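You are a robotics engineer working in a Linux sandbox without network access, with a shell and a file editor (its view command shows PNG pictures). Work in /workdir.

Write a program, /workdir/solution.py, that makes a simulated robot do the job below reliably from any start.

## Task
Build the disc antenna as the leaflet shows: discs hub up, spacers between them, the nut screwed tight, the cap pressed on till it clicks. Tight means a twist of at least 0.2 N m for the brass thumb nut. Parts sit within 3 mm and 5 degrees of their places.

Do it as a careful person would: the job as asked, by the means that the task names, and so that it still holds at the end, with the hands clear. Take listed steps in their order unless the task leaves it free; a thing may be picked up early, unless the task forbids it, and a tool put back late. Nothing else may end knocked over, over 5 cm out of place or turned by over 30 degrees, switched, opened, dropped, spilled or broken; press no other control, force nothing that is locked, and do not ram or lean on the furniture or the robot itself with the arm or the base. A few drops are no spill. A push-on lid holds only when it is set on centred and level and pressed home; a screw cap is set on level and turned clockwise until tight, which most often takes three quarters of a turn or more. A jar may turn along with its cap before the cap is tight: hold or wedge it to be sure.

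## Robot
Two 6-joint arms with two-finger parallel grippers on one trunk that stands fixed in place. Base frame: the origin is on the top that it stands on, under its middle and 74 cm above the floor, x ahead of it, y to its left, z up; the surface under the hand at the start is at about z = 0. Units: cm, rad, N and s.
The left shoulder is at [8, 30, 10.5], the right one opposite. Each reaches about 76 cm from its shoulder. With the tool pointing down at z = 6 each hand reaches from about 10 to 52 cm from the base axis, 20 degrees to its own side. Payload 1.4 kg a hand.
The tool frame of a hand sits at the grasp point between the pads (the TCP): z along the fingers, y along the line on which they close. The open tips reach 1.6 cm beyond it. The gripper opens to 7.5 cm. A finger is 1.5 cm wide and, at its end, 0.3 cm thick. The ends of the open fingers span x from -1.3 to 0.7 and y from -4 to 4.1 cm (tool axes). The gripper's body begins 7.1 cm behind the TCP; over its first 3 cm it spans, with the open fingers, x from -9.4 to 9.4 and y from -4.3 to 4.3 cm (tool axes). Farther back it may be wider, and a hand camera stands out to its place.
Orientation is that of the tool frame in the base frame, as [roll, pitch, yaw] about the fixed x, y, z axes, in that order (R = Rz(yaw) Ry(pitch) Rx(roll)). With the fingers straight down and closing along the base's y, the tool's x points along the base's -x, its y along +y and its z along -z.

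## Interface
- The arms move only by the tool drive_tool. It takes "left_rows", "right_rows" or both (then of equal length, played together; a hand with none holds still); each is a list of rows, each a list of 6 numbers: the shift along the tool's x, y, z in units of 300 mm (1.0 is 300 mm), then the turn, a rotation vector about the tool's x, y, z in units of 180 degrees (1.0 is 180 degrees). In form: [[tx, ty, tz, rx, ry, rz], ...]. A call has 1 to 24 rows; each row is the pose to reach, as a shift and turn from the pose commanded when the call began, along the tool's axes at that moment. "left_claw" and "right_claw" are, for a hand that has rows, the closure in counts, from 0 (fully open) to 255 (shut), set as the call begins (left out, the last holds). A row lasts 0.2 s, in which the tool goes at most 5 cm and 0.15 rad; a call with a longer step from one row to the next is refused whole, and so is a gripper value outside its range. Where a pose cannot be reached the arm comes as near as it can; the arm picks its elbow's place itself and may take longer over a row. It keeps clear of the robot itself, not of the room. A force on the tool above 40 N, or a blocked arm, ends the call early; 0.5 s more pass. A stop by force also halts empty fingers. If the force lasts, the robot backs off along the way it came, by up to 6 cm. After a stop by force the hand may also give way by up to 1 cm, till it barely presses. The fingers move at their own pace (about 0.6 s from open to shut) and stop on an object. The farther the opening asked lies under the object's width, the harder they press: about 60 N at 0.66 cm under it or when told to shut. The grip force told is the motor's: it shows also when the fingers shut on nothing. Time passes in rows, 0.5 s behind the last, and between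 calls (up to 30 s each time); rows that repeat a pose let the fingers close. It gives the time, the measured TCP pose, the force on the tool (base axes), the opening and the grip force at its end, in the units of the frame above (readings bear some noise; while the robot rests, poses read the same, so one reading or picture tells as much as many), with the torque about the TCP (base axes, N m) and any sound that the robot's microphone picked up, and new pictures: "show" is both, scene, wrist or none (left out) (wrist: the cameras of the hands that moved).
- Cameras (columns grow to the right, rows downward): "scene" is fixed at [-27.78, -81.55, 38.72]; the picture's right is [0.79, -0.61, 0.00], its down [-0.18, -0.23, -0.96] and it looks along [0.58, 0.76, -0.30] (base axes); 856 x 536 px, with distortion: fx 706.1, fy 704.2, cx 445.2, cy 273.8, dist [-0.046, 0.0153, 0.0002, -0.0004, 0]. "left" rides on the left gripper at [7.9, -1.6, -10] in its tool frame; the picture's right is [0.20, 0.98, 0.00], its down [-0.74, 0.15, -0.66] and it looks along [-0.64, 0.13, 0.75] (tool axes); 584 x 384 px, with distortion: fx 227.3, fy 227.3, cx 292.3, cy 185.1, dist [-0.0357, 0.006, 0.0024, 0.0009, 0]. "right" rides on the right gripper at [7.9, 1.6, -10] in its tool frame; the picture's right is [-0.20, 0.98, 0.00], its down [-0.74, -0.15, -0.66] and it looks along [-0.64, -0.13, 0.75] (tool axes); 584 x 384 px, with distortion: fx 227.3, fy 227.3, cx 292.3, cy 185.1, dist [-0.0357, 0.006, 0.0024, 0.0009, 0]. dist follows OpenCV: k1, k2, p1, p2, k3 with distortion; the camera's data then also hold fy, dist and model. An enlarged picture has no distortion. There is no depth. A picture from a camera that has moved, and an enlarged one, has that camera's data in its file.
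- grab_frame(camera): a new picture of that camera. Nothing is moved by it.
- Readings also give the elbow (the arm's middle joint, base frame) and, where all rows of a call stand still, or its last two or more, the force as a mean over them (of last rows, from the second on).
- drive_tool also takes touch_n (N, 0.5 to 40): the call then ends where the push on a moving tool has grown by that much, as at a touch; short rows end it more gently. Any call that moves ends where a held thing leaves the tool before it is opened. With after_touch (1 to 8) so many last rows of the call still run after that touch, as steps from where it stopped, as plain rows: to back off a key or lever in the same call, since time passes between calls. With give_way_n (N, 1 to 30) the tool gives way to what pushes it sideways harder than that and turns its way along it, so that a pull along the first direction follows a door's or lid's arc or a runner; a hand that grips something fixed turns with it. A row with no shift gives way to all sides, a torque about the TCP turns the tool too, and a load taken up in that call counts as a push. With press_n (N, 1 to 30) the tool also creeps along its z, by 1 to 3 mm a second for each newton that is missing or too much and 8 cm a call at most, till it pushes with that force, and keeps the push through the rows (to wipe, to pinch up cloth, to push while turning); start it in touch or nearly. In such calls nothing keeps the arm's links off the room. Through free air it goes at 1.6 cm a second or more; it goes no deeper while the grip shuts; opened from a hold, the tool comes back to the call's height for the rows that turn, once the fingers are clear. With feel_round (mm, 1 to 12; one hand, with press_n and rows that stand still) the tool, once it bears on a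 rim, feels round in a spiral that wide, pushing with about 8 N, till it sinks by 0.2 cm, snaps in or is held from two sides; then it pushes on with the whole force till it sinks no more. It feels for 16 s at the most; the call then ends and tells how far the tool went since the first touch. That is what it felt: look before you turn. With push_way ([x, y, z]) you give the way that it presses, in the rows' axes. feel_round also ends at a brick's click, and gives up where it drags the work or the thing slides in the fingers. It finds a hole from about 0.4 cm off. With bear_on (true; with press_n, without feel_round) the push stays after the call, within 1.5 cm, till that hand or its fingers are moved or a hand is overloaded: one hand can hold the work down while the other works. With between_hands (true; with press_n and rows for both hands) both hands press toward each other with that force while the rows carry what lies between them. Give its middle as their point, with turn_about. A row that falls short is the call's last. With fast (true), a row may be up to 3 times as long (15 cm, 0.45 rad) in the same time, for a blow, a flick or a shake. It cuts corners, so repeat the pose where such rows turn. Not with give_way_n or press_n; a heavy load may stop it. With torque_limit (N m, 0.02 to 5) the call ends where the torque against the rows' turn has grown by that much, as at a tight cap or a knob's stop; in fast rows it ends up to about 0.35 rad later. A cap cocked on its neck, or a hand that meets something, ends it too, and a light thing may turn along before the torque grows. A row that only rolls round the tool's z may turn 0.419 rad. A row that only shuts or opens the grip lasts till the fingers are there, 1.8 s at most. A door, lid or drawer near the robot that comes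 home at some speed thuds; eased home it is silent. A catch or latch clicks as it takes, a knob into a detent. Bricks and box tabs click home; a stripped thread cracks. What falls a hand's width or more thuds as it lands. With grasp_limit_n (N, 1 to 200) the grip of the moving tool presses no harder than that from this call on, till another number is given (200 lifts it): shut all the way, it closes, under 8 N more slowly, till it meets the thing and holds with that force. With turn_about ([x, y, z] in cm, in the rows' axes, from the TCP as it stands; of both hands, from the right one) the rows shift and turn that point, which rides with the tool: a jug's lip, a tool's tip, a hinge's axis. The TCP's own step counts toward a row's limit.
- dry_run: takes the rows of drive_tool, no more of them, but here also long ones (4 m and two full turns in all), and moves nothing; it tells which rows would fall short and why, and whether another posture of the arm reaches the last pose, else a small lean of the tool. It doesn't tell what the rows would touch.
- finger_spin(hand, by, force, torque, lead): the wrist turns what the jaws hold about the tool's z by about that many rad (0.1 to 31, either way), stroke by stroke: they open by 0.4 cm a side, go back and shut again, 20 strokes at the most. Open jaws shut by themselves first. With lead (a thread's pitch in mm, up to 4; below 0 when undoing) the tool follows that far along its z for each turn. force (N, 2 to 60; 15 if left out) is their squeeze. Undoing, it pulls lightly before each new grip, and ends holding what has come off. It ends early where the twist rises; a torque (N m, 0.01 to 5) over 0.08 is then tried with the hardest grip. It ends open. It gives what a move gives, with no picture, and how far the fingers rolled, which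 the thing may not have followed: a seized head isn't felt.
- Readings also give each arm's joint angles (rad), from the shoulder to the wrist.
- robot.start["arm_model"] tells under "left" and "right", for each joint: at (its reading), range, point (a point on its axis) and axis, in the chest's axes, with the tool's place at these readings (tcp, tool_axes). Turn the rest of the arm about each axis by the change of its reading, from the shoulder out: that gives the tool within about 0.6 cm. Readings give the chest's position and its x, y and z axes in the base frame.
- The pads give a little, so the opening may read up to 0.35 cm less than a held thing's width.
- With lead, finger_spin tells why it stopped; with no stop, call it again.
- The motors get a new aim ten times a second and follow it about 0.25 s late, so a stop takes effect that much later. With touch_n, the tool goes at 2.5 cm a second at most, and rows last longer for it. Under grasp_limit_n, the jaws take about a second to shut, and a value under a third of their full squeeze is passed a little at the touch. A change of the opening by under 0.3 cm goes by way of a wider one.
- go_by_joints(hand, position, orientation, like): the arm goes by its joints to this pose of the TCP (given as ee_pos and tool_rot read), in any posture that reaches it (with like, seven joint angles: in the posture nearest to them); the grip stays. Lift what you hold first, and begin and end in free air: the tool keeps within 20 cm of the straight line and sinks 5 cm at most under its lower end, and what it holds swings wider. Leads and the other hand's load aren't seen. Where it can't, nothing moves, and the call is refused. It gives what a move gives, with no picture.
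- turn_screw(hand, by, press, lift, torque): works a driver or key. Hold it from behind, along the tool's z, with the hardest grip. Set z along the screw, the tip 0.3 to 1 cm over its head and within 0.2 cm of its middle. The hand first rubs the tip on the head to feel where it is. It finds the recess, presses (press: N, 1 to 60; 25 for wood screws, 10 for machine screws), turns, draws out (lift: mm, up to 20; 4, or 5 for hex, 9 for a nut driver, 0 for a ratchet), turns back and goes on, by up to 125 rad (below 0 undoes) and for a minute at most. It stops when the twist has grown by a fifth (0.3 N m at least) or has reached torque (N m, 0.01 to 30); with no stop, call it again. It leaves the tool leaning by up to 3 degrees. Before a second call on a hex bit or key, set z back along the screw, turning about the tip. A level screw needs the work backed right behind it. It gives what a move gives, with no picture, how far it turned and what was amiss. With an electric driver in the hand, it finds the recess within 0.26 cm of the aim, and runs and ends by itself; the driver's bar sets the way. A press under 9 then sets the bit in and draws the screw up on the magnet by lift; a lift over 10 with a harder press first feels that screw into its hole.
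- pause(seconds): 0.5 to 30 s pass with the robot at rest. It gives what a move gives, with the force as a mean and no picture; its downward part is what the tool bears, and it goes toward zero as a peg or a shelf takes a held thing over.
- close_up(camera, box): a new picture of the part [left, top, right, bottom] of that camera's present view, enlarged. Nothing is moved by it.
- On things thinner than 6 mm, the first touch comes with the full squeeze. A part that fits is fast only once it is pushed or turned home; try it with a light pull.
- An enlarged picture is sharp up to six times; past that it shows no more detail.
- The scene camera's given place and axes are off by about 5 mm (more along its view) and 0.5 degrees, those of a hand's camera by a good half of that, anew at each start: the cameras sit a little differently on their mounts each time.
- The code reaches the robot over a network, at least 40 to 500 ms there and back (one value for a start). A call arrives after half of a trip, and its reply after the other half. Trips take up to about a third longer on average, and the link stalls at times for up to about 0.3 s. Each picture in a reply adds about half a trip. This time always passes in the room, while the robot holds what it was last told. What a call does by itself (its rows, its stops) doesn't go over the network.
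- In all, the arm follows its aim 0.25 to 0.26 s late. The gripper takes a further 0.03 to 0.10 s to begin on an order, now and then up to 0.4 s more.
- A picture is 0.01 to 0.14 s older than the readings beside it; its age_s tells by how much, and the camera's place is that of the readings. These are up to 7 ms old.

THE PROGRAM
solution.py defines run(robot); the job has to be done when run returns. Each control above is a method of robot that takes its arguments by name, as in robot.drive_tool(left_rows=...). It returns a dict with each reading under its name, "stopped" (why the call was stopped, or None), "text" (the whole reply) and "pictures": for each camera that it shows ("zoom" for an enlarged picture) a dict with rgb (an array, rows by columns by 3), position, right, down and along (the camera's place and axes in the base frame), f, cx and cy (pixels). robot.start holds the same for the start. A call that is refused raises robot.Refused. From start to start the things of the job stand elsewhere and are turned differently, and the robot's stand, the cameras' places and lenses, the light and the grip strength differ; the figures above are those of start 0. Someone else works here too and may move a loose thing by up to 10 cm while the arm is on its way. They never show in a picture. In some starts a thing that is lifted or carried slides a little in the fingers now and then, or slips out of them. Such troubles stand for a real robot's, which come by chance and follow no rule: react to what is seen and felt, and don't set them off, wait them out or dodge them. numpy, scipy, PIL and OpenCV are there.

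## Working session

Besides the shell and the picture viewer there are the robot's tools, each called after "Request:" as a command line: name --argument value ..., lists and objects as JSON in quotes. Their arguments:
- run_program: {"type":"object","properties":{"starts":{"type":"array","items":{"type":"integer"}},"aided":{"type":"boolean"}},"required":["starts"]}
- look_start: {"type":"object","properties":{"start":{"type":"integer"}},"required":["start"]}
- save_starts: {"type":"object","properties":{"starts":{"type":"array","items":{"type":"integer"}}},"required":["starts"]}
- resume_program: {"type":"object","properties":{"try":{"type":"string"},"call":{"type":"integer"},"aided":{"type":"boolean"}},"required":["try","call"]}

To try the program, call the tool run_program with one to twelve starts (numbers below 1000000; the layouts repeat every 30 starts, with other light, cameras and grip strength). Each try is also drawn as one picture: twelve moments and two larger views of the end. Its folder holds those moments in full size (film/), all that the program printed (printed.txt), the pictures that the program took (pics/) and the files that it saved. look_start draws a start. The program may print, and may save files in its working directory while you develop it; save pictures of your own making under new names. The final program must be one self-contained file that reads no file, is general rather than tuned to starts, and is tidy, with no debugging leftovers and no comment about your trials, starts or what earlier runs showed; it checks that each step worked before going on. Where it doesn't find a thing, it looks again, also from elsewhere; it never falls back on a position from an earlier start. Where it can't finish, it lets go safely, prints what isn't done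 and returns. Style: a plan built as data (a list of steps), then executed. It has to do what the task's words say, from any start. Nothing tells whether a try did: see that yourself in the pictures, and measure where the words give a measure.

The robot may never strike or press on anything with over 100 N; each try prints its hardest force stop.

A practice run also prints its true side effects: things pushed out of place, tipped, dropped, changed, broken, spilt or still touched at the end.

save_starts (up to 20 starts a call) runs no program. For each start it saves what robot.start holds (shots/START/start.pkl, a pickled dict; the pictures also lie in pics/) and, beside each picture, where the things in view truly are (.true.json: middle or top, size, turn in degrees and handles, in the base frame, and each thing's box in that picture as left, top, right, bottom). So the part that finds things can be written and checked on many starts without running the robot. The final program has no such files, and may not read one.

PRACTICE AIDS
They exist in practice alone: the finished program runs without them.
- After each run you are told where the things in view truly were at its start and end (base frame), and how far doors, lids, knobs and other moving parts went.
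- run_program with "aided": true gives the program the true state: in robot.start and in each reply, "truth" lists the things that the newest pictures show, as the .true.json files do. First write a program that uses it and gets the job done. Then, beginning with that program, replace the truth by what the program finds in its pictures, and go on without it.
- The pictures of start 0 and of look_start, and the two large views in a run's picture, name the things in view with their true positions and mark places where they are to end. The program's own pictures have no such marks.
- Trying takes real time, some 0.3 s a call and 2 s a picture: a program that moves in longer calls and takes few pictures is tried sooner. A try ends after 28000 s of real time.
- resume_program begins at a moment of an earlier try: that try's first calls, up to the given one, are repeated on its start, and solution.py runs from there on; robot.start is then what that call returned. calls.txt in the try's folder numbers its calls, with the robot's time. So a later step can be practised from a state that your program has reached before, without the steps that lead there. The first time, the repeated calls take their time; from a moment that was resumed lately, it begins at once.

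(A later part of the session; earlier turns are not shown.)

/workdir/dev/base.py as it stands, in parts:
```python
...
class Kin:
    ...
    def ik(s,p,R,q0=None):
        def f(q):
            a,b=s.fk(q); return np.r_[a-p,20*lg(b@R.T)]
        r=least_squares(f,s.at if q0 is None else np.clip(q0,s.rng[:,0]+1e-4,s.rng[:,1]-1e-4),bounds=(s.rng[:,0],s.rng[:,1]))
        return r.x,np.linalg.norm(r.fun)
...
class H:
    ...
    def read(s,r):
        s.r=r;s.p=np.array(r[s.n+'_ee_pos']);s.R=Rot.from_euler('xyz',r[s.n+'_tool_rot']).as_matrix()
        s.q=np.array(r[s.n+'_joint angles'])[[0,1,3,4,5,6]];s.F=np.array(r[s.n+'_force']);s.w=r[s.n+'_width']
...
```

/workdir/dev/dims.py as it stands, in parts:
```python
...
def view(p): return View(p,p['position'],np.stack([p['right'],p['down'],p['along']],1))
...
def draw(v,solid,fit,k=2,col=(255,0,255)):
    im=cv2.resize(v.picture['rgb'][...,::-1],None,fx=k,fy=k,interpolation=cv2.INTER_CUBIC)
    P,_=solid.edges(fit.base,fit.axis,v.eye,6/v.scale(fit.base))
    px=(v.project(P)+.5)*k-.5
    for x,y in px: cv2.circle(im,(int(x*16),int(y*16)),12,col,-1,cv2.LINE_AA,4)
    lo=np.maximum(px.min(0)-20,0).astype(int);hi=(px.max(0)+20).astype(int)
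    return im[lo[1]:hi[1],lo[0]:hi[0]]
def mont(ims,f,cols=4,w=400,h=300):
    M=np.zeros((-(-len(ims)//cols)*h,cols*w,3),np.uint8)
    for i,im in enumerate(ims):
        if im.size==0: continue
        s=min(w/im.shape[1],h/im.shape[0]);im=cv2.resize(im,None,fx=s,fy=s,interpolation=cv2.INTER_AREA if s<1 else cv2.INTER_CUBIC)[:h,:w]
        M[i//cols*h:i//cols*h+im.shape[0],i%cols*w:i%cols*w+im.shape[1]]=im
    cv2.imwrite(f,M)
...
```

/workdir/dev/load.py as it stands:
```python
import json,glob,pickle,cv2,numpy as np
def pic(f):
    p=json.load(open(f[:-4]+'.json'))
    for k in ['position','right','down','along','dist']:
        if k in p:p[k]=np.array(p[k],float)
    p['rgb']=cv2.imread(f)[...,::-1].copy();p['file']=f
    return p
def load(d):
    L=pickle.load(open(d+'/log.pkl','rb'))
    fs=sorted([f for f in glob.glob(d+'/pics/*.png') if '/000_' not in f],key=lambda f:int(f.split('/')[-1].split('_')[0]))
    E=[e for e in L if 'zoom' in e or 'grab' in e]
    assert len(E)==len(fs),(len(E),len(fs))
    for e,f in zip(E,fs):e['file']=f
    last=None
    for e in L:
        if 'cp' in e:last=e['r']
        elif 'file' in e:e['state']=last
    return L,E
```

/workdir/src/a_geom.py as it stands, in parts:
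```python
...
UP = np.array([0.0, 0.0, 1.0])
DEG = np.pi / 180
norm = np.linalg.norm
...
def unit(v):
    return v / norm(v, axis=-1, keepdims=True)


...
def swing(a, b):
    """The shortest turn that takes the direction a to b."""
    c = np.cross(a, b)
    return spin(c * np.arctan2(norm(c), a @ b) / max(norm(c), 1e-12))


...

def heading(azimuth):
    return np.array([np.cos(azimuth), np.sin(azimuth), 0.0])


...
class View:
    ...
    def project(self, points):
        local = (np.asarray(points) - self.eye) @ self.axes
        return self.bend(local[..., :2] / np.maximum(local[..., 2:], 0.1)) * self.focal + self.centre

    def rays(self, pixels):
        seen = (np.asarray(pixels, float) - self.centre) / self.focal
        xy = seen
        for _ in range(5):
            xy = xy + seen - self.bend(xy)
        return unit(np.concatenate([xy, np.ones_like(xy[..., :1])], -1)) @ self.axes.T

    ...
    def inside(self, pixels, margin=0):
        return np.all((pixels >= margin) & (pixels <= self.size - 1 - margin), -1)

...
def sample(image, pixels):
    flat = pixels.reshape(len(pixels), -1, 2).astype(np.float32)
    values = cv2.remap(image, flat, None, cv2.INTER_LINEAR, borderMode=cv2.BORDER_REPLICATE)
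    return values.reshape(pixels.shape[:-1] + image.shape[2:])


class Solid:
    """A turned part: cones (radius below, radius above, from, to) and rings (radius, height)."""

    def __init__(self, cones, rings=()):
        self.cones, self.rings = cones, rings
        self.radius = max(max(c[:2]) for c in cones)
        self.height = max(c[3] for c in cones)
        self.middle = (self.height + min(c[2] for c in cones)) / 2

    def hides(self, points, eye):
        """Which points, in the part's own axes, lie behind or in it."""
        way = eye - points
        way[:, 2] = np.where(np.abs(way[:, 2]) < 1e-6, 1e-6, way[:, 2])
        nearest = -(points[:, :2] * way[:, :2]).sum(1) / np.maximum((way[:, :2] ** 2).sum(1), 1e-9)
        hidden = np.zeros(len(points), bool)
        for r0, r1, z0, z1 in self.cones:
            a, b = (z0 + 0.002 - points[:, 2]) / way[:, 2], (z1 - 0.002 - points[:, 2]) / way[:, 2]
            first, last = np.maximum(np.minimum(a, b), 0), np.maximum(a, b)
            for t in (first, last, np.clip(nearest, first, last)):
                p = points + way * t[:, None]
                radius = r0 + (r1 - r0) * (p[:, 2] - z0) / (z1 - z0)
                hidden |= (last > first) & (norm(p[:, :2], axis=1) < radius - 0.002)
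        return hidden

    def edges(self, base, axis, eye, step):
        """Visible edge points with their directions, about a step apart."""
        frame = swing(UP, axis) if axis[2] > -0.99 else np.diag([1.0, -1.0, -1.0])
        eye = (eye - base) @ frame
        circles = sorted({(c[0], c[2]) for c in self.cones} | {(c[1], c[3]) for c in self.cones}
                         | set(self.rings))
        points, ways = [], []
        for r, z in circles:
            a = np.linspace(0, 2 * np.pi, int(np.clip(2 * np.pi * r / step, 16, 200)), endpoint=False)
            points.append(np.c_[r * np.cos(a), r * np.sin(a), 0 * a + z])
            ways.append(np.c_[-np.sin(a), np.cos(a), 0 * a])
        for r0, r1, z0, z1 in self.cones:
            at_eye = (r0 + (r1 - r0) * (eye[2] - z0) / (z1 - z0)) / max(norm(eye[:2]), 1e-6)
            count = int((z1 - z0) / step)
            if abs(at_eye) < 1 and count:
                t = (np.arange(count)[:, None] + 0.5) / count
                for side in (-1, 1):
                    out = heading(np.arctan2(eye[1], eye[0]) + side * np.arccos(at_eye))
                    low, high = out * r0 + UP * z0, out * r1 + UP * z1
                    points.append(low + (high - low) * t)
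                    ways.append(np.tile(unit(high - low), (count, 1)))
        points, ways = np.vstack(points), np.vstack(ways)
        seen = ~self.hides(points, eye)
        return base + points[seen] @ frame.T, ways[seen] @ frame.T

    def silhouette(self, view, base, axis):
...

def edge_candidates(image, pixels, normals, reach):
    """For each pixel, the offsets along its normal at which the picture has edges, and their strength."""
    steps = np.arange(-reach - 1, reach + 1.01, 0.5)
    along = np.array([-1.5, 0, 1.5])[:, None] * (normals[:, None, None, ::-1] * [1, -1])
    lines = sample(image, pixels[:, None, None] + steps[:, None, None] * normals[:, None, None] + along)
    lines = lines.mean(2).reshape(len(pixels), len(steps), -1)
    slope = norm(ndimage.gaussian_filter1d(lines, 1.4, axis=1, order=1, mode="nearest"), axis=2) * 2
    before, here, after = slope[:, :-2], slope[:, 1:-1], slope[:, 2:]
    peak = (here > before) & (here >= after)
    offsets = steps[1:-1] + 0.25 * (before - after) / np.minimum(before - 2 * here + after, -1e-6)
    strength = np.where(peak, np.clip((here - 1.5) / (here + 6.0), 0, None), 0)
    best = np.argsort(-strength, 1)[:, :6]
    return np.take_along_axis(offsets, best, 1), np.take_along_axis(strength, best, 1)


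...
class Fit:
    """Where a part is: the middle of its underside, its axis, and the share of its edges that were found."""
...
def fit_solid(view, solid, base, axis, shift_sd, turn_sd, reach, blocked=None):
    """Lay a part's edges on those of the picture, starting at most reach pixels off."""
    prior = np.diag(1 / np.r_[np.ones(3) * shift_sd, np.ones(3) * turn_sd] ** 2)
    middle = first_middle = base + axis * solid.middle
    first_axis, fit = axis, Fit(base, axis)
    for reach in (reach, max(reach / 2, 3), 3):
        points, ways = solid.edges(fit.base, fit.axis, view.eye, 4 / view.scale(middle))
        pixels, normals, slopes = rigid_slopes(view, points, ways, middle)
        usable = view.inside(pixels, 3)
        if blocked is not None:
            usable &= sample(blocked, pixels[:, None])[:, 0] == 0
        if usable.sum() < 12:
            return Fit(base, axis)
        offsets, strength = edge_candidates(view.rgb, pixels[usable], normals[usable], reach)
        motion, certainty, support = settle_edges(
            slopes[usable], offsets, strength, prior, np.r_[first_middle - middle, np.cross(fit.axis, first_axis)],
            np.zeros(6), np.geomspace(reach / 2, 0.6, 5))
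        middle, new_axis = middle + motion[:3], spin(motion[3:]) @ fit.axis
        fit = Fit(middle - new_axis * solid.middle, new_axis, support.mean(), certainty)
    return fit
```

```bash
cd /workdir && cat >> src/a_geom.py <<'E'


def edge_field(image):
    """The direction of the picture's edges as a doubled angle, of length one where they are strong."""
    smooth = cv2.GaussianBlur(image, (0, 0), 1.0)
    gx, gy = cv2.Sobel(smooth, -1, 1, 0) / 8, cv2.Sobel(smooth, -1, 0, 1) / 8
    xx, yy, xy = (gx * gx).sum(2), (gy * gy).sum(2), (gx * gy).sum(2)
    return np.dstack([xx - yy, 2 * xy]) / (xx + yy + 12)[..., None]


def likely_places(view, solid, base, axis, spread, blocked=None, count=3):
    """Slide a part's outline over the picture, nearer and farther too, up to spread cm from a guess."""
    middle = base + axis * solid.middle
    scale, distance = view.scale(middle), norm(middle - view.eye)
    shrink = max(1.0, solid.radius * scale / 45)
    field = edge_field(cv2.resize(view.rgb, None, fx=1 / shrink, fy=1 / shrink, interpolation=cv2.INTER_AREA))
    if blocked is not None:
        field *= 1 - cv2.resize(blocked, field.shape[1::-1])[..., None]
    reach = int(spread * scale / shrink) + 2
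    margin = 2 * reach + 1
    field = np.pad(field, ((margin, margin), (margin, margin), (0, 0)))
    extent = max(2 * solid.radius, 2 * (solid.height - solid.middle)) * scale / shrink
    steps = int(spread / distance * extent / 4)
    found = []
    for depth in distance + np.arange(-steps, steps + 1) * 4 * distance / extent:
        centre = view.eye + unit(middle - view.eye) * depth
        points, ways = solid.edges(centre - axis * solid.middle, axis, view.eye, 4 * shrink / scale, texture=True)
        pixels = view.project(points)
        way = unit(view.project(points + 0.01 * ways) - pixels + 1e-9)
        doubled = np.float32(np.c_[way[:, 1] ** 2 - way[:, 0] ** 2, -2 * way[:, 0] * way[:, 1]])
        corners = np.int32(np.round((pixels + 0.5) / shrink - 0.5)) + margin - reach
        usable = np.all((corners >= 0) & (corners + margin <= field.shape[1::-1]), 1)
        score = np.zeros((margin, margin), np.float32)
        for (x, y), direction in zip(corners[usable], doubled[usable]):
            score += field[y:y + margin, x:x + margin] @ direction / len(points)
        for _ in range(count):
            _, best, _, (x, y) = cv2.minMaxLoc(score)
            pixel = view.project(centre) + np.array([x - reach, y - reach]) * shrink
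            found.append((best, pixel, view.eye + view.rays(pixel) * depth - axis * solid.middle))
            cv2.circle(score, (x, y), 5, -1, -1)
    places = []
    for _, pixel, place in sorted(found, key=lambda f: -f[0]):
        if len(places) < count and all(norm(pixel - p) > 5 * shrink for p, _ in places):
            places.append((pixel, place))
    return [place for _, place in places], 5 * shrink


def find_solid(view, solid, base, axis, spread, turn_sd, blocked=None):
    """The best fit of a part within spread cm of a guess."""
    places, reach = likely_places(view, solid, base, axis, spread, blocked)
    return max((fit_solid(view, solid, place, axis, 1.0, turn_sd, reach, blocked) for place in places),
               key=lambda fit: fit.score)
E
python - <<'E'
import re
s=open('/workdir/src/a_geom.py').read()
s=s.replace('''    """A turned part: cones (radius below, radius above, from, to) and rings (radius, height)."""

    def __init__(self, cones, rings=()):
        self.cones, self.rings = cones, rings
''','''    """A turned part: cones (radius below, radius above, from, to), and rings and grooves (radius, height)."""

    def __init__(self, cones, rings=(), grooves=()):
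        self.cones, self.rings, self.grooves = cones, rings, grooves
''')
s=s.replace("def edges(self, base, axis, eye, step):","def edges(self, base, axis, eye, step, texture=False):")
s=s.replace("                         | set(self.rings))","                         | set(self.rings) | set(self.grooves if texture else ()))")
open('/workdir/src/a_geom.py','w').write(s)
E
cat > dev/rod.py <<'E'
from dims import *
import time
def rod(r=.295,L=3.1,c=.3,rb=.24,rt=.195): return Solid([(r,r,-L,-c),(rb,rt,-c,0)],grooves=[(r,-c-.1*i) for i in range(1,27,2)])
if __name__=='__main__':
  ims=[];D=[]
  for s in [9,16,2]:
    L,E=load(f'runs/009_start{s}');tip=np.r_[L[0]['truth'][0]['centre'][:2],20.7]
    for i,e in enumerate(E):
        if e.get('what')=='rod':
            v=view(pic(e['file']));t=time.time()
            fit=find_solid(v,rod(),tip,UP,3,5*DEG)
            print(s,e['zoom'],fit.base-tip,np.cross(UP,fit.axis)/DEG,round(fit.score,2),round(time.time()-t,1))
            ims.append(draw(v,rod(),fit));D.append((v,fit))
  mont(ims,'/tmp/a.png',12,150,600);pickle.dump(D,open('/tmp/R.pkl','wb'))
E
python dev/rod.py
```

```text
9 left [ 0.65  -0.428 -0.469] [-2.709  1.323  0.   ] 0.79 2.1
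9 left [ 1.19  -0.84  -0.894] [-4.461 -1.58   0.   ] 0.66 2.2
9 left [ 1.108 -0.78  -0.782] [-3.693 -0.603  0.   ] 0.71 2.1
9 left [ 0.562 -0.525 -0.471] [-2.648  1.226  0.   ] 0.79 2.2
9 right [-0.021  1.362 -1.837] [ 3.348  2.039 -0.   ] 0.58 2.6
9 right [ 0.158  1.528 -1.406] [ 4.035  1.784 -0.   ] 0.58 2.7
9 right [-0.482  0.973 -1.487] [-2.912  8.566  0.   ] 0.69 2.6
9 right [ 0.237  1.69  -2.202] [-2.951  4.525  0.   ] 0.48 2.6
16 left [-0.086 -0.199  0.116] [-1.66  -2.332  0.   ] 0.81 2.3
16 left [ 0.08  -0.051  0.092] [-1.175 -1.193  0.   ] 0.8 2.5
16 left [ 0.053 -0.035  0.174] [-1.744 -2.162  0.   ] 0.83 1.8
16 left [-0.119 -0.236  0.142] [-1.748 -2.332  0.   ] 0.8 2.2
16 right [0.219 1.271 0.587] [-0.22   0.275  0.   ] 0.83 2.7
16 right [0.458 1.095 0.614] [-0.104  0.162  0.   ] 0.82 2.9
16 right [0.373 1.345 0.605] [-0.651  0.986  0.   ] 0.81 2.6
16 right [0.517 1.203 0.704] [-0.583  0.917  0.   ] 0.78 2.5
2 left [ 0.085  0.477 -0.094] [-1.768  0.252  0.   ] 0.73 2.1
2 left [ 0.166  0.332 -0.096] [-2.112  0.185  0.   ] 0.78 2.3
2 left [ 0.022  0.276 -0.018] [-2.082  0.208  0.   ] 0.8 2.0
2 left [-0.007  0.228 -0.1  ] [-1.851  0.25   0.   ] 0.76 2.4
2 right [0.483 0.784 0.173] [ 2.541 -1.764  0.   ] 0.82 2.1
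2 right [ 0.72   1.075 -0.078] [ 1.33  -0.017  0.   ] 0.82 2.5
2 right [ 0.679  1.116 -0.127] [ 1.624 -0.598  0.   ] 0.83 2.4
2 right [0.551 0.948 0.006] [ 1.807 -0.486  0.   ] 0.79 2.4
```

View /tmp/a.png

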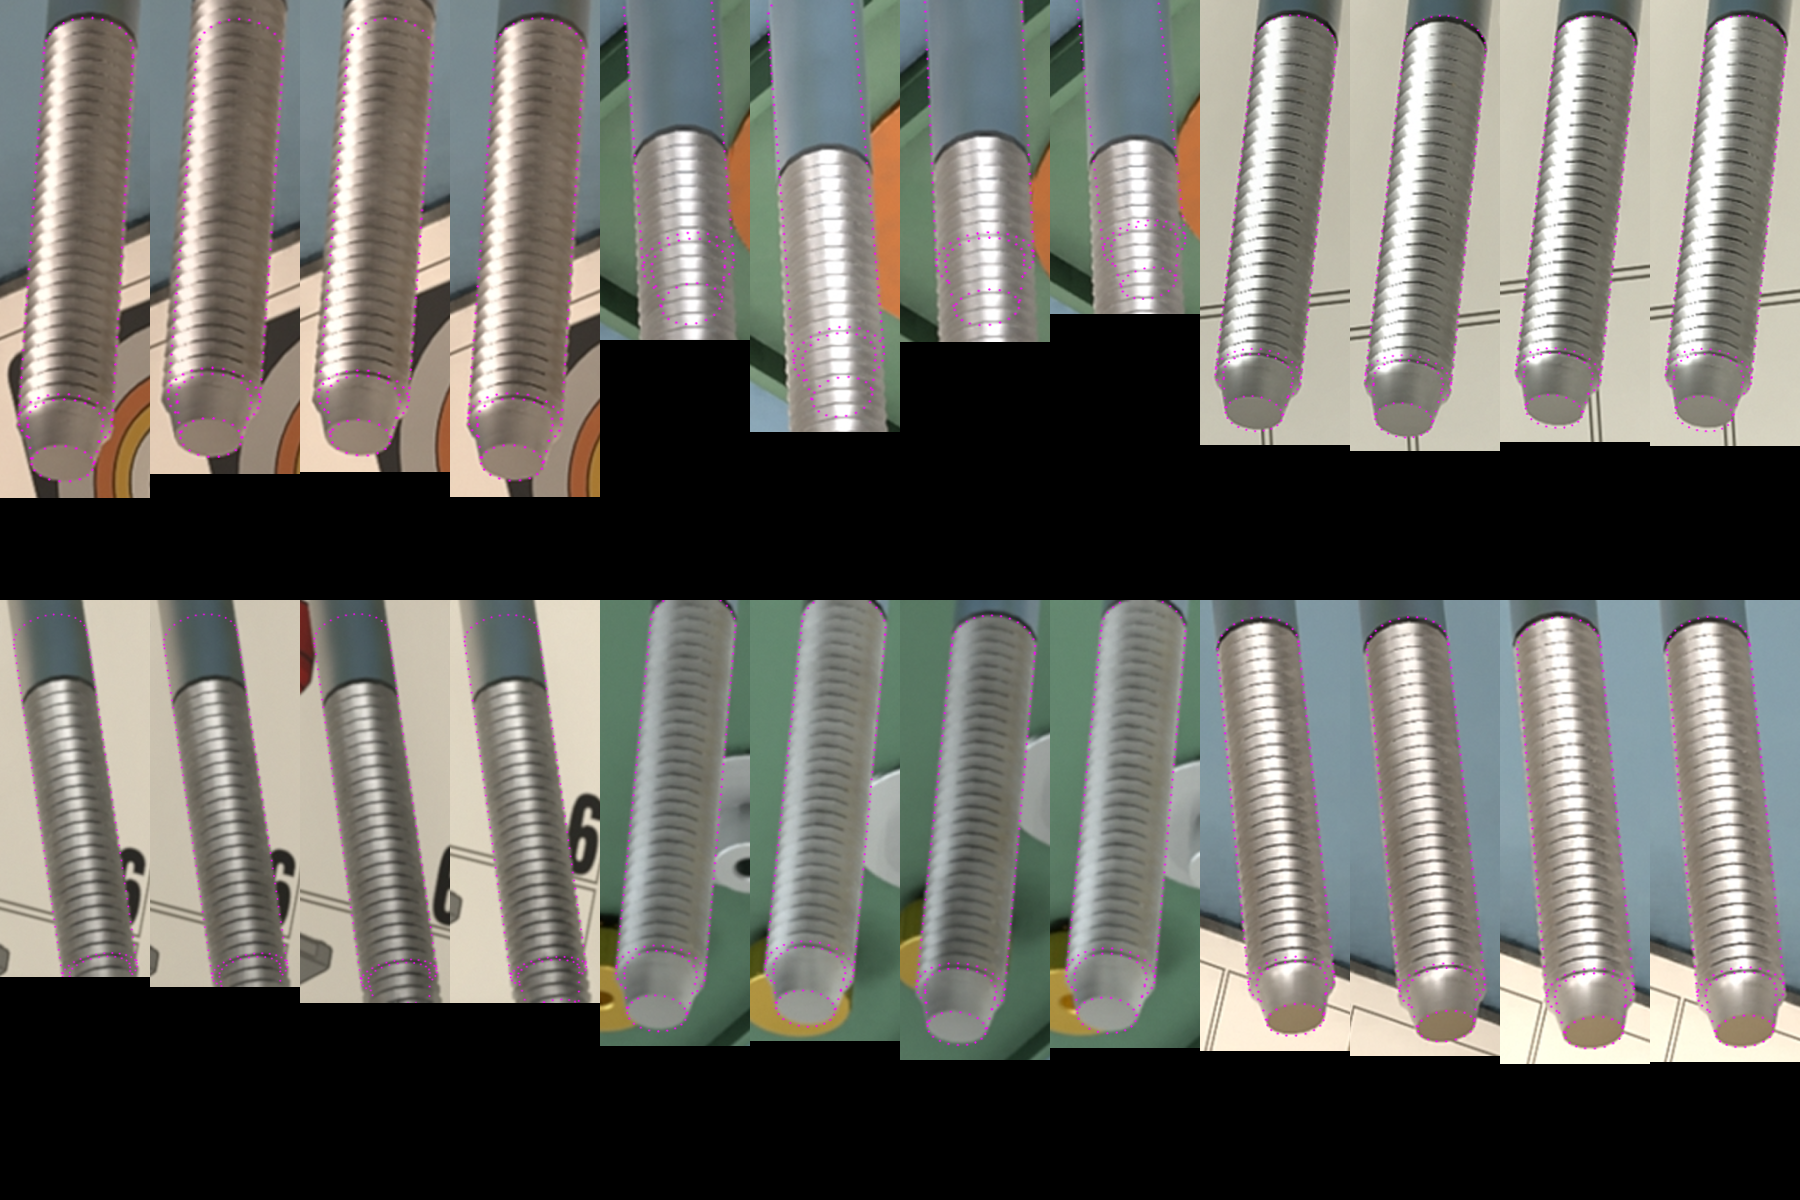

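```bash
cd /workdir && cat > dev/rod2.py <<'E'
from dims import *
from rod import rod
D=pickle.load(open('/tmp/R.pkl','rb'))
class Shaft(Solid):
    def edges(s,base,axis,eye,step,texture=False):
        P,W=Solid.edges(s,base,axis,eye,step,texture)
        k=(np.abs(W@axis)>.99)|texture
        return P[k],W[k]
sh=Shaft([(.295,.295,-3.,-.4)])
def prof(v,base,axis,h):
    to=unit(np.cross(np.cross(axis,v.eye-base),axis));a=np.linspace(-.7,.7,21)[:,None]
    pts=base+h[:,None,None]*axis+.28*(to*np.cos(a)+np.cross(axis,to)*np.sin(a))
    px=v.project(pts)
    g=np.log(sample(v.rgb,px).sum(-1)+30).mean(1)
    return g,v.inside(px,1).all(1)
M=np.full((24*60,1500,3),255,np.uint8)
h=np.arange(-4,2.,.004)
for i,(v,f) in enumerate(D):
    f=fit_solid(v,sh,f.base,UP,.3,2*DEG,6)
    g,ok=prof(v,f.base,f.axis,h)
    d=(ndimage.gaussian_filter1d(g,10)-g)*ok
    cv2.polylines(M,[np.int32(np.c_[np.arange(len(h)),i*60+45-np.clip(d,-.1,.25)*200])],False,(0,0,0))
cv2.imwrite('/tmp/a.png',M)
E
python dev/rod2.py
```

```text
(no output)
```

View /tmp/a.png

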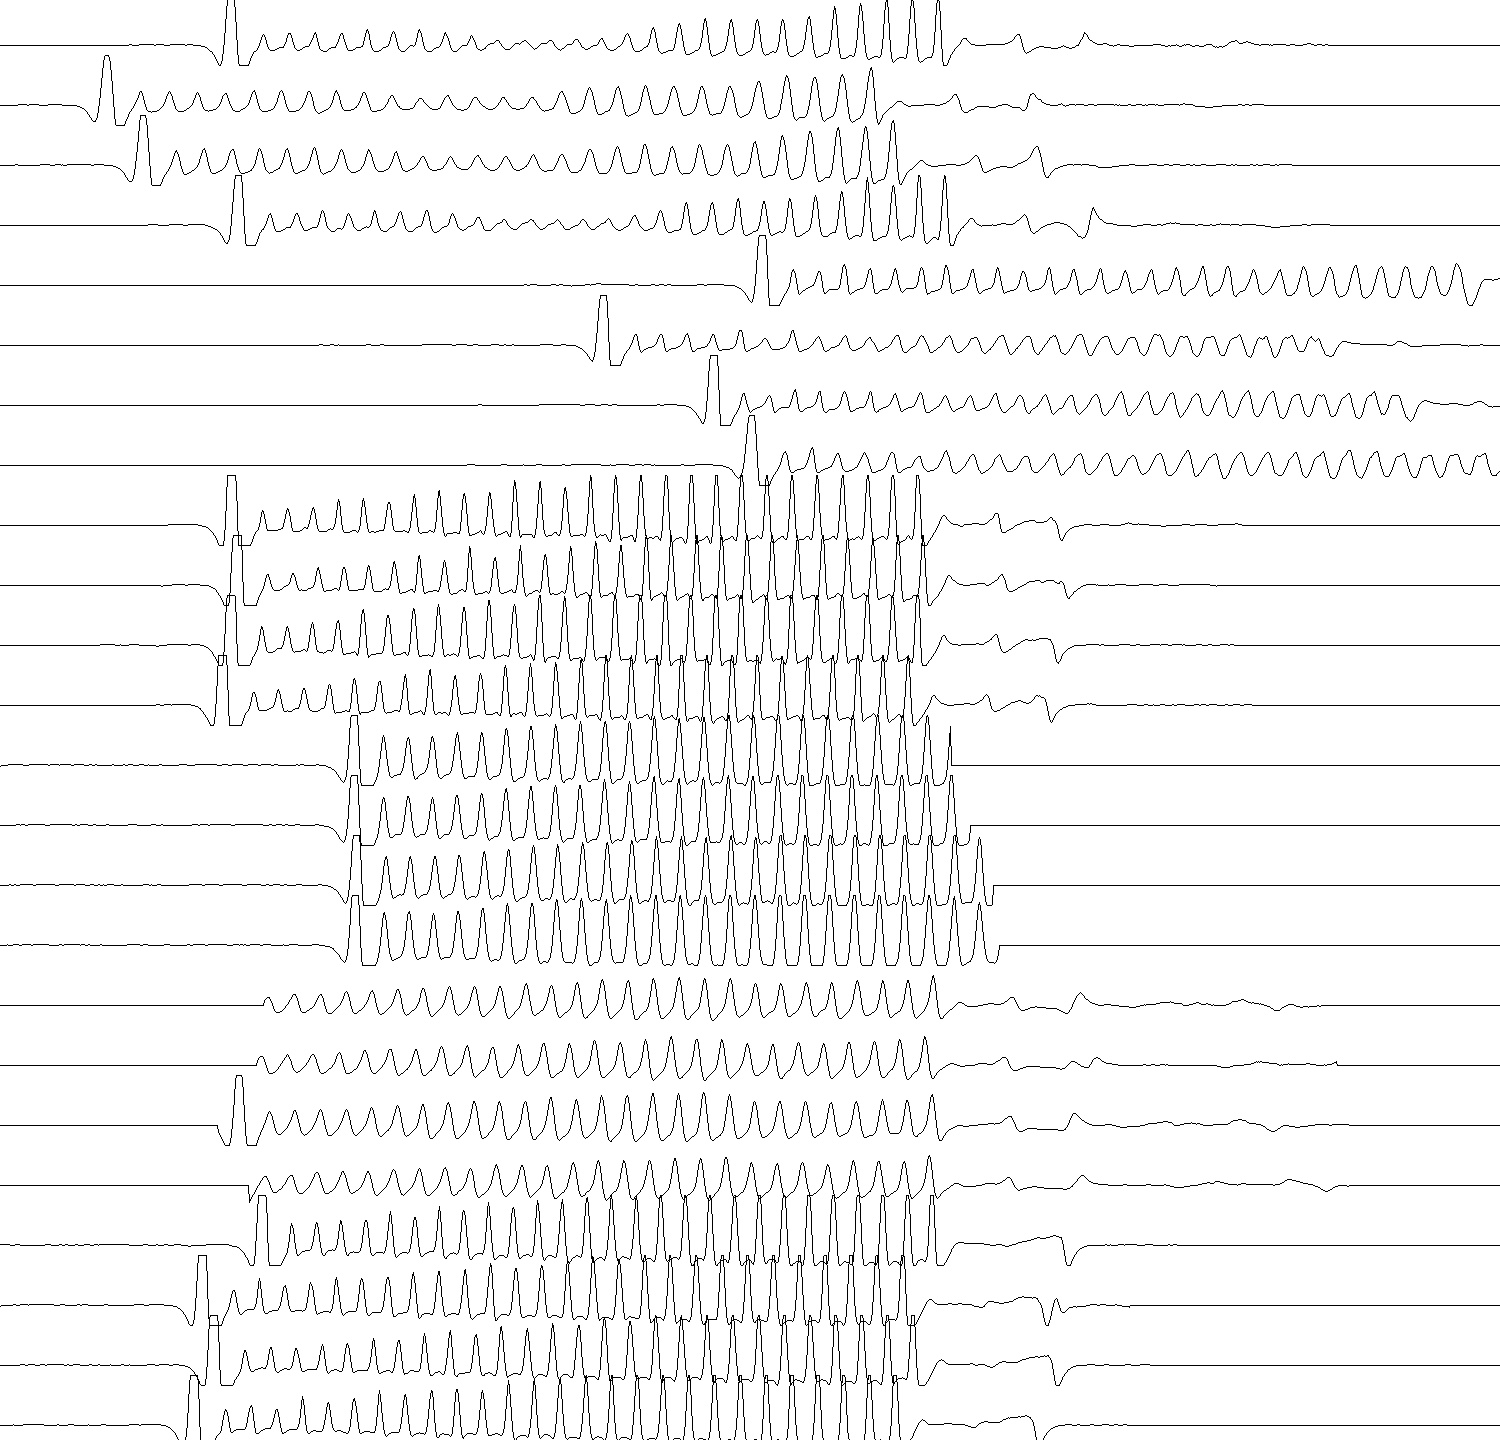

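```bash
cd /workdir && python - <<'E'
s=open('/workdir/src/a_geom.py').read()
s=s.replace('''    """A turned part: cones (radius below, radius above, from, to), and rings and grooves (radius, height)."""

    def __init__(self, cones, rings=(), grooves=()):
        self.cones, self.rings, self.grooves = cones, rings, grooves
''','''    """A turned part: cones (radius below, radius above, from, to), and rings and grooves (radius, height)."""

    def __init__(self, cones, rings=(), grooves=(), rims=True):
        self.cones, self.grooves = cones, list(grooves)
        self.rings = sorted(set(rings) | {rim for c in cones for rim in ((c[0], c[2]), (c[1], c[3])) if rims})
''')
a=s.index("    def edges(self, base");b=s.index("        for r0, r1, z0, z1 in self.cones:\n            at_eye")
s=s[:a]+'''    def edges(self, base, axis, eye, step):
        """Visible edge points about a step apart, their directions, and which of them are thin dark lines."""
        frame = upright_frame(axis)
        eye = (eye - base) @ frame
        facing = np.arctan2(eye[1], eye[0])
        arcs = [(r, z, facing + np.linspace(-0.6, 0.6, 5)) for r, z in self.grooves]
        arcs += [(r, z, np.linspace(0, 2 * np.pi, int(np.clip(2 * np.pi * r / step, 16, 200)), endpoint=False))
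                 for r, z in self.rings]
        points = [np.c_[r * np.cos(a), r * np.sin(a), 0 * a + z] for r, z, a in arcs]
        ways = [np.c_[-np.sin(a), np.cos(a), 0 * a] for _, _, a in arcs]
'''+s[b:]
s=s.replace("out = heading(np.arctan2(eye[1], eye[0]) + side * np.arccos(at_eye))","out = heading(facing + side * np.arccos(at_eye))")
s=s.replace('''        seen = ~self.hides(points, eye)
        return base + points[seen] @ frame.T, ways[seen] @ frame.T
''','''        lines = np.arange(len(points)) < 5 * len(self.grooves)
        seen = lines | ~self.hides(points, eye)
        return base + points[seen] @ frame.T, ways[seen] @ frame.T, lines[seen]
''')
s=s.replace('''        frame = swing(UP, axis) if axis[2] > -0.99 else np.diag([1.0, -1.0, -1.0])
''','''        frame = upright_frame(axis)
''')
s=s.replace('''def heading(azimuth):''','''def upright_frame(axis):
    return swing(UP, axis) if axis[2] > -0.999999 else np.diag([1.0, -1.0, -1.0])


def heading(azimuth):''')
s=s.replace('''def edge_candidates(image, pixels, normals, reach):''','''def edge_candidates(image, pixels, normals, lines, reach):''')
s=s.replace('''    lines = sample(image, pixels[:, None, None] + steps[:, None, None] * normals[:, None, None] + along)
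    lines = lines.mean(2).reshape(len(pixels), len(steps), -1)
    slope = norm(ndimage.gaussian_filter1d(lines, 1.4, axis=1, order=1, mode="nearest"), axis=2) * 2
''','''    cuts = sample(image, pixels[:, None, None] + steps[:, None, None] * normals[:, None, None] + along).mean(2)
    slope = norm(ndimage.gaussian_filter1d(cuts, 1.4, axis=1, order=1, mode="nearest"), axis=2) * 2
    slope[lines] = ndimage.gaussian_filter1d(cuts[lines].mean(2), 2.0, axis=1, order=2, mode="nearest") * 20
''')
s=s.replace("strength = np.where(peak, np.clip((here - 1.5) / (here + 6.0), 0, None), 0)","strength = np.where(peak & (here > 1.5), (here - 1.5) / (np.abs(here) + 6.0), 0)")
s=s.replace("points, ways = solid.edges(fit.base","points, ways, lines = solid.edges(fit.base")
s=s.replace("normals[usable], reach)","normals[usable], lines[usable], reach)")
s=s.replace("points, ways = solid.edges(centre - axis * solid.middle, axis, view.eye, 4 * shrink / scale, texture=True)","points, ways, _ = solid.edges(centre - axis * solid.middle, axis, view.eye, 4 * shrink / scale)")
s+='''

GROOVES = -0.26 - 0.1 * np.arange(27)
THREAD_END = -2.985
SHAFT = Solid([(0.295, 0.295, -2.95, -0.35)], rims=False)
THREAD = Solid([(0.295, 0.295, -2.95, -0.3), (0.24, 0.195, -0.3, 0.0)], [(0.195, 0.0)],
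               [(0.28, z) for z in GROOVES], rims=False)


def match_thread(view, fit, spread, blocked):
    """Shift a rod along itself and along the view until its grooves and their ends meet the picture's."""
    tip, axis = fit.base, fit.axis
    toward = unit(np.cross(np.cross(axis, view.eye - tip), axis))
    a = np.linspace(-0.7, 0.7, 21)[:, None]
    heights = np.arange(-3.6 - spread, 0.6 + spread, 0.004)
    pixels = view.project(tip + heights[:, None, None] * axis
                          + 0.28 * (toward * np.cos(a) + np.cross(axis, toward) * np.sin(a)))
    seen = view.inside(pixels, 1).all(1) & (sample(blocked, pixels).max(1) == 0)
    light = np.log(sample(view.rgb, pixels).sum(-1) + 30).mean(1)
    dark = (ndimage.gaussian_filter1d(light, 10) - light) * seen
    front = tip + 0.26 * toward + axis * SHAFT.middle
    stretch = np.exp(np.arange(-spread, spread, 0.03) / norm(front - view.eye))[:, None, None]
    shift = np.arange(-spread, spread, 0.008)[:, None]

    def darkness(places):
        return np.interp(SHAFT.middle + shift + (places - SHAFT.middle) / stretch, heights, dark)

    def grooved(places):
        return np.tanh((darkness(places) - (darkness(places - 0.05) + darkness(places + 0.05)) / 2) / 0.04).sum(2)

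    score = (grooved(GROOVES) + 4 * np.tanh(darkness(np.array([THREAD_END]))[..., 0] / 0.25)
             - np.maximum(grooved(np.array([-0.16, -0.06, -3.16, -3.26])), 0))
    i, j = np.unravel_index(score.argmax(), score.shape)
    moved = view.eye + (front + axis * shift[j, 0] - view.eye) * stretch[i, 0, 0]
    return Fit(tip + moved - front, axis, score[i, j])


def find_rod(view, tip, axis, spread, turn_sd, blocked):
    """The threaded end of the rod, within spread cm of a guess. The fit's base is the rod's tip."""
    places, _ = likely_places(view, THREAD, tip, axis, spread, blocked)
    fit = max((match_thread(view, fit_solid(view, SHAFT, place, axis, 0.2, 2 * DEG, 8, blocked), spread + 0.3, blocked)
               for place in places), key=lambda f: f.score)
    fit = match_thread(view, fit_solid(view, SHAFT, fit.base, axis, 0.1, 2 * DEG, 8, blocked), 0.35, blocked)
    if fit.score < 6:
        return Fit(tip, axis)
    return fit_solid(view, THREAD, fit.base, fit.axis, 1.0, turn_sd, 3, blocked)
'''
open('/workdir/src/a_geom.py','w').write(s)
s=open('dev/dims.py').read().replace("P,_=solid.edges","P,_,_=solid.edges");open('dev/dims.py','w').write(s)
E
cat > dev/rod.py <<'E'
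from dims import *
import time
if __name__=='__main__':
  ims=[];D=[]
  for s in [9,16,2]:
    L,E=load(f'runs/009_start{s}');tip=np.r_[L[0]['truth'][0]['centre'][:2],20.7]
    for i,e in enumerate(E):
        if e.get('what')=='rod':
            v=view(pic(e['file']));t=time.time()
            fit=find_rod(v,tip,UP,2.5,5*DEG,np.zeros(v.rgb.shape[:2],np.float32))
            C=np.linalg.inv(fit.certainty+np.diag([1,1,1,100,100,100]))
            print(s,e['zoom'],fit.base-tip,np.cross(UP,fit.axis)/DEG,round(fit.score,2),round(time.time()-t,1),np.sqrt(np.diag(C))[:5]*[1,1,1,57,57])
            ims.append(draw(v,THREAD,fit));D.append((v,fit))
  mont(ims,'/tmp/a.png',12,150,500);pickle.dump(D,open('/tmp/R.pkl','wb'))
E
python dev/rod.py
```

```text
9 left [ 0.37  -0.208 -0.256] [-1.864  2.127  0.   ] 0.78 1.7 [0.049 0.039 0.049 0.356 0.422]
9 left [ 0.414 -0.217 -0.25 ] [-1.934  2.098  0.   ] 0.77 1.7 [0.046 0.039 0.048 0.351 0.41 ]
9 left [ 0.354 -0.165 -0.181] [-1.998  2.048  0.   ] 0.8 1.6 [0.047 0.04  0.047 0.361 0.425]
9 left [ 0.304 -0.31  -0.27 ] [-1.746  2.174  0.   ] 0.79 1.6 [0.047 0.039 0.048 0.361 0.412]
9 right [-0.241  0.651  0.582] [ 4.021  3.586 -0.   ] 0.86 1.9 [0.029 0.044 0.039 0.484 0.478]
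9 right [0.228 1.404 0.064] [-3.161  2.355  0.   ] 0.46 2.0 [0.044 0.07  0.063 0.645 0.529]
9 right [ 0.208  1.68  -0.067] [-4.1    3.829  0.   ] 0.44 2.0 [0.037 0.056 0.051 0.619 0.638]
9 right [-0.186  0.578  0.663] [ 4.057  3.536 -0.   ] 0.87 2.0 [0.028 0.042 0.036 0.478 0.48 ]
16 left [-0.098 -0.193  0.113] [-0.364  0.536  0.   ] 0.89 1.8 [0.046 0.022 0.041 0.197 0.369]
16 left [ 0.037 -0.03   0.115] [-0.409  0.558  0.   ] 0.87 1.9 [0.045 0.021 0.04  0.192 0.361]
16 left [ 0.015 -0.017  0.18 ] [-0.481  0.506  0.   ] 0.88 1.6 [0.05  0.024 0.042 0.219 0.404]
16 left [-0.095 -0.247  0.101] [-0.407  0.495  0.   ] 0.86 1.7 [0.048 0.023 0.042 0.205 0.377]
16 right [0.19  1.248 0.968] [ 0.621 -0.781  0.   ] 0.96 1.9 [0.068 0.06  0.051 0.503 0.552]
16 right [0.438 1.078 0.991] [ 0.775 -0.863  0.   ] 0.96 1.9 [0.066 0.058 0.049 0.486 0.539]
16 right [0.334 1.311 0.995] [ 0.721 -0.66   0.   ] 0.98 1.9 [0.066 0.055 0.048 0.475 0.545]
16 right [0.494 1.182 1.081] [ 0.475 -0.326  0.   ] 0.96 1.9 [0.07  0.06  0.047 0.545 0.627]
2 left [ 0.1    0.454 -0.035] [ 0.743  1.696 -0.   ] 0.81 1.8 [0.032 0.058 0.055 0.446 0.264]
2 left [ 0.171  0.33  -0.021] [ 0.627  1.67  -0.   ] 0.82 1.7 [0.025 0.049 0.045 0.412 0.23 ]
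2 left [-0.033  0.384  0.038] [ 0.163  1.39  -0.   ] 0.88 1.6 [0.025 0.05  0.043 0.418 0.228]
2 left [ 0.001  0.217 -0.032] [ 0.772  1.675 -0.   ] 0.81 1.7 [0.031 0.06  0.055 0.457 0.262]
2 right [0.402 0.71  0.223] [ 1.418 -0.574  0.   ] 0.93 1.6 [0.047 0.043 0.044 0.33  0.389]
2 right [0.36  0.725 0.205] [ 1.501 -0.54   0.   ] 0.92 1.8 [0.043 0.041 0.043 0.314 0.363]
2 right [0.265 0.737 0.186] [ 1.434 -0.603  0.   ] 0.91 1.7 [0.046 0.041 0.044 0.313 0.38 ]
2 right [0.277 0.7   0.208] [ 1.43  -0.515  0.   ] 0.91 1.7 [0.045 0.041 0.044 0.313 0.376]
```

View /tmp/a.png

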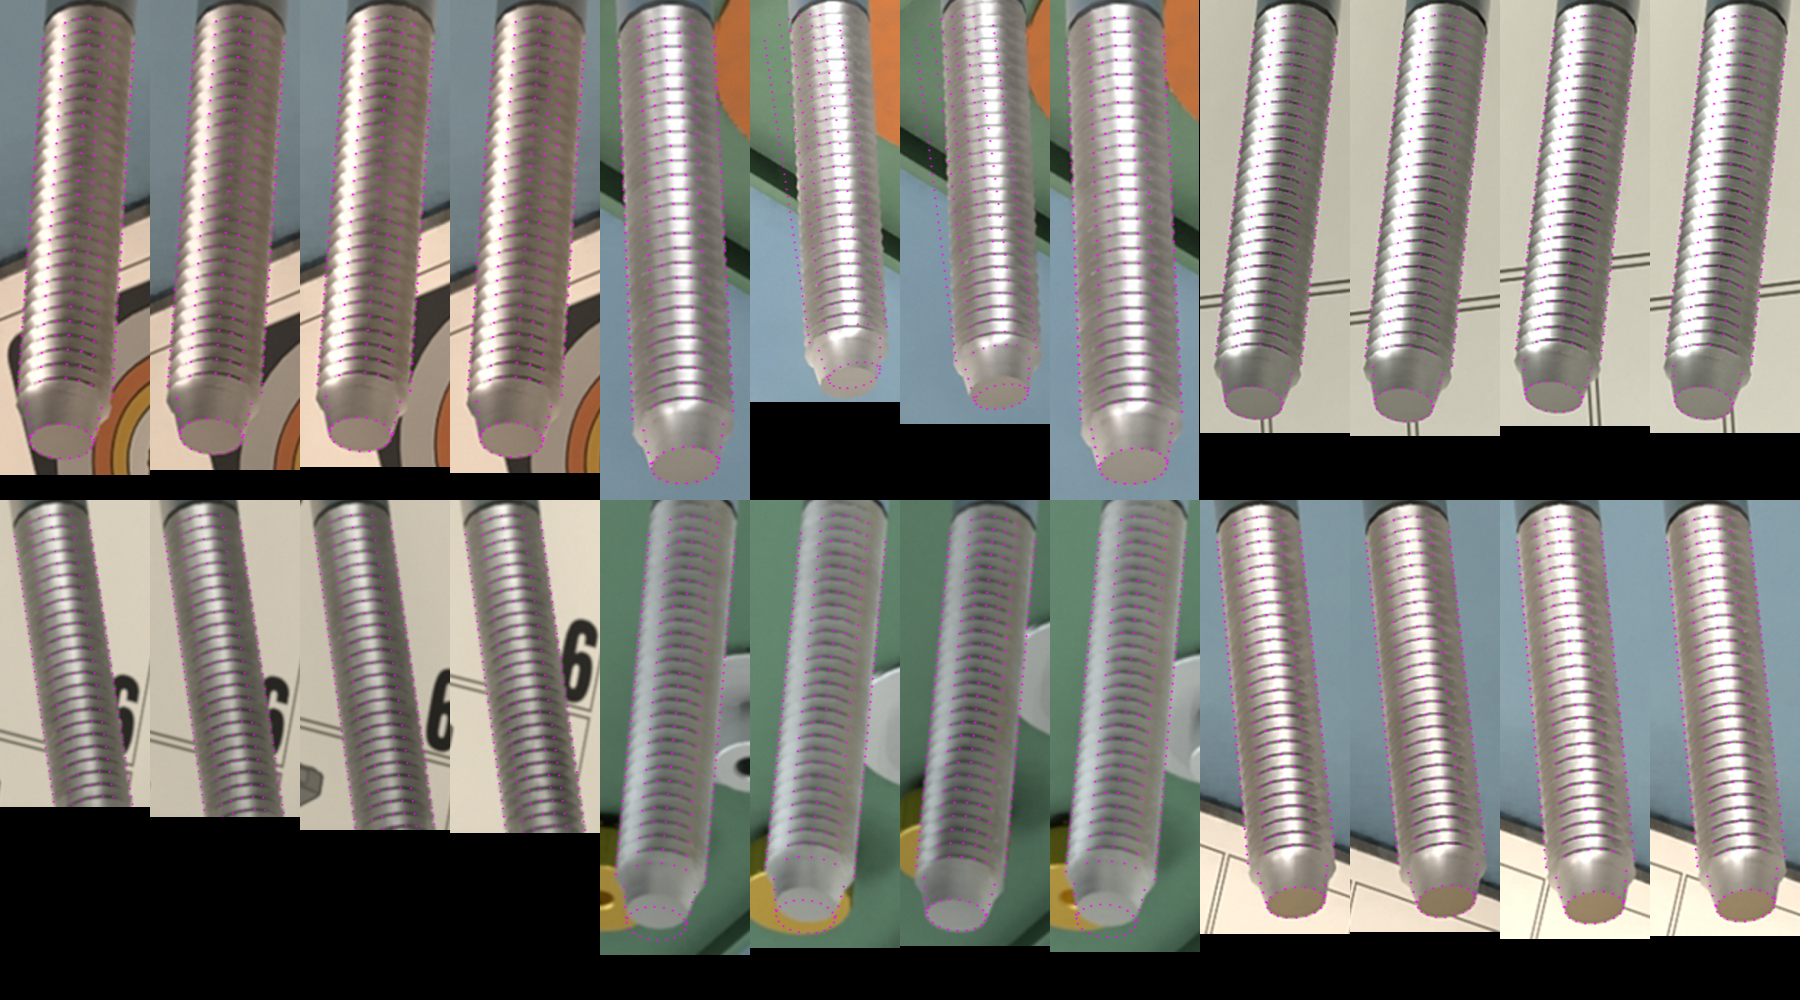

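```bash
cd /workdir && cat > /tmp/j.py <<'E'
import sys;sys.path[:0]=['dev','src']
from base import *
for run in ['008_start9','007_start9']:
    L=pickle.load(open(f'runs/{run}/log.pkl','rb'))
    M=pickle.load(open('shots/9/start.pkl','rb'))['arm_model']
    last={}
    for e in L:
        if 'cp' not in e: continue
        h=e['hand'];K=Kin(M[h]);r=e['r'];q=np.array(r[h+'_joint angles'])[[0,1,3,4,5,6]]
        qc,err=K.ik(e['cp'],e['cR'],q)
        qr,_=K.ik(np.array(r[h+'_ee_pos']),Rot.from_euler('xyz',r[h+'_tool_rot']).as_matrix(),q)
        if h in last and run[2]=='8': print(h[0],e['n'],np.round((qc-last[h])*1000).astype(int),np.round((qc-qr)*1000).astype(int),np.round(np.array(r[h+'_ee_pos'])-e['cp'],2),r[h+'_force'])
        last[h]=qc
E
python /tmp/j.py | head -90; cat dev/e2.py
```

```text
l 7 [  98  -22  -78   24  -65 -700] [ -3  -2  -2   7 -10 -29] [ 0.07  0.01 -0.08] [1.4, 0.2, -2.5]
l 9 [-282   -2  447 -980   65  700] [ -1   3   8 -41  12  27] [-0.65 -0.22 -0.04] [0.2, -0.3, 3.0]
l 4 [342  95 -71 -23   0   0] [ 1  4 -7 -4  6 -1] [-0.29 -0.03 -0.17] [-4.4, 1.8, -0.9]
l 6 [-450 -635  318  317    0    0] [-205 -161   50  122  -42  -56] [ 4.06 -2.88  0.17] [2.3, 0.3, 1.9]
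l 6 [667  55 -14 -41   0   0] [ 457 -106   36   73  -41  -57] [3.41 9.17 0.12] [1.4, 2.2, -0.4]
l 5 [ 443  322 -554  494    0    0] [519 -77  37  71  -9 -19] [ 7.96  7.58 -0.04] [-2.6, 0.1, -3.1]
l 4 [   0  149 -349  -62    0    0] [522 -82  61  10  -5  -9] [ 9.41 11.33 -0.05] [-3.7, -1.2, -3.7]
l 3 [   0  205 -139  -66    0    0] [519 -80  76  -7  -6 -10] [10.85 13.93 -0.1 ] [-3.3, 1.1, -4.3]
l 5 [   0 -480  299  181    0    0] [515 -74  32  57  -2  -1] [7.66 7.55 0.22] [0.6, -0.9, 2.9]
l 7 [-818  223  106   82    0    0] [444 -56  39  25  -5 -66] [-0.12  8.28  0.04] [-0.2, 0.0, 1.6]
r 7 [  98  -22  -78   24  -65 -700] [ -3  -6   2   6 -12 -35] [ 0.13 -0.01 -0.05] [0.1, -0.2, -3.5]
r 6 [ 130 -516  688 -707   65  700] [  70 -141  182 -192   84  220] [-0.45 -0.94  2.24] [2.4, -1.3, 3.1]
r 3 [ -64  314 -135 -179    0    0] [   7 -106  161 -195   53  157] [-0.44 -0.06  1.34] [-3.4, -0.3, -3.5]
r 3 [ -79  334 -214 -121    0    0] [ -39  -85  137 -182   23  127] [-0.51  1.04  0.39] [-4.3, -0.8, -1.5]
r 3 [-189   -3   -2    5    0    0] [ -52 -106  169 -174   -2  121] [0.74 1.11 0.85] [-5.7, 1.1, -2.6]
r 12 [1110   48 -456  670    0    0] [   4  -43  105 -163   87  129] [-1.49 -0.92  1.36] [-2.7, -4.7, -3.7]
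r 4 [   0  139 -388  -13    0    0] [  -3  -92  163 -188  114   94] [-1.89 -0.    0.45] [-2.5, -4.2, -5.0]
r 3 [   0  239 -261   22    0    0] [ -26  -95  171 -179  109   74] [-2.65  0.61  0.06] [-4.1, -6.8, -6.0]
r 5 [   0 -539  546   -6    0    0] [  51 -112  191 -197  140  122] [-0.64 -0.34  1.43] [1.1, 2.8, 3.3]
r 9 [-1006   -86   267   230     0     0] [ -46 -173  223 -148  -31   95] [ 1.71 -0.02  2.47] [-1.0, -0.1, 0.0]
def cam(h):
    return h.robot.grab_frame(camera=h.n)['pictures'][h.n]
def run(robot):
    L,R=H(robot,'left'),H(robot,'right')
    T=robot.start['truth']
    T={t['name']+str(i):np.array(t['centre']) for i,t in enumerate(T)}
    print(T)
    foot=T['antenna foot0']
    for h,sg in [(L,1),(R,-1)]:
        h.go([22,30*sg,15],toolR(0,0),claw=255)
        cam(h)
        h.go([24,30*sg,17],toolR(-sg*.8,0.1))
        cam(h)
        for k,P in T.items():
            if P[1]*sg<0 or 'foot' in k or 'tray' in k or 'lead' in k: continue
            if k not in ('large silver disc1','copper disc3','gold disc5','small silver disc7','short white spacer4','long black spacer10','brass thumb nut12','red tip cap13'):continue
            az=np.arctan2(P[1]-30*sg,P[0]-6)
            h.go(P+[0,0,7],toolR(az,np.radians(35)),claw=100)
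            c=cam(h)
            zoom(robot,h.n,proj(c,P),220 if 'disc' in k else 130)
        az=np.arctan2(foot[1]-30*sg,foot[0]-6);u=np.array([np.cos(az),np.sin(az),0])
        tip=np.array([foot[0],foot[1],20.7])
        h.go(tip-u*14+[0,0,-4],toolR(az,np.radians(20)))
        c=cam(h);zoom(robot,h.n,proj(c,tip*[1,1,0.1]),180)
        h.go(tip-u*6+[0,0,4],toolR(az,np.radians(35)))
        c=cam(h)
        h.go(tip+[0,0,3.5],toolR(az,np.radians(35)))
        c=cam(h);zoom(robot,h.n,proj(c,tip-[0,0,1]),97)
        h.go(tip-u*14+[0,0,3.5])
        h.go([24,30*sg,17],toolR(0,0.2))
    save()
```

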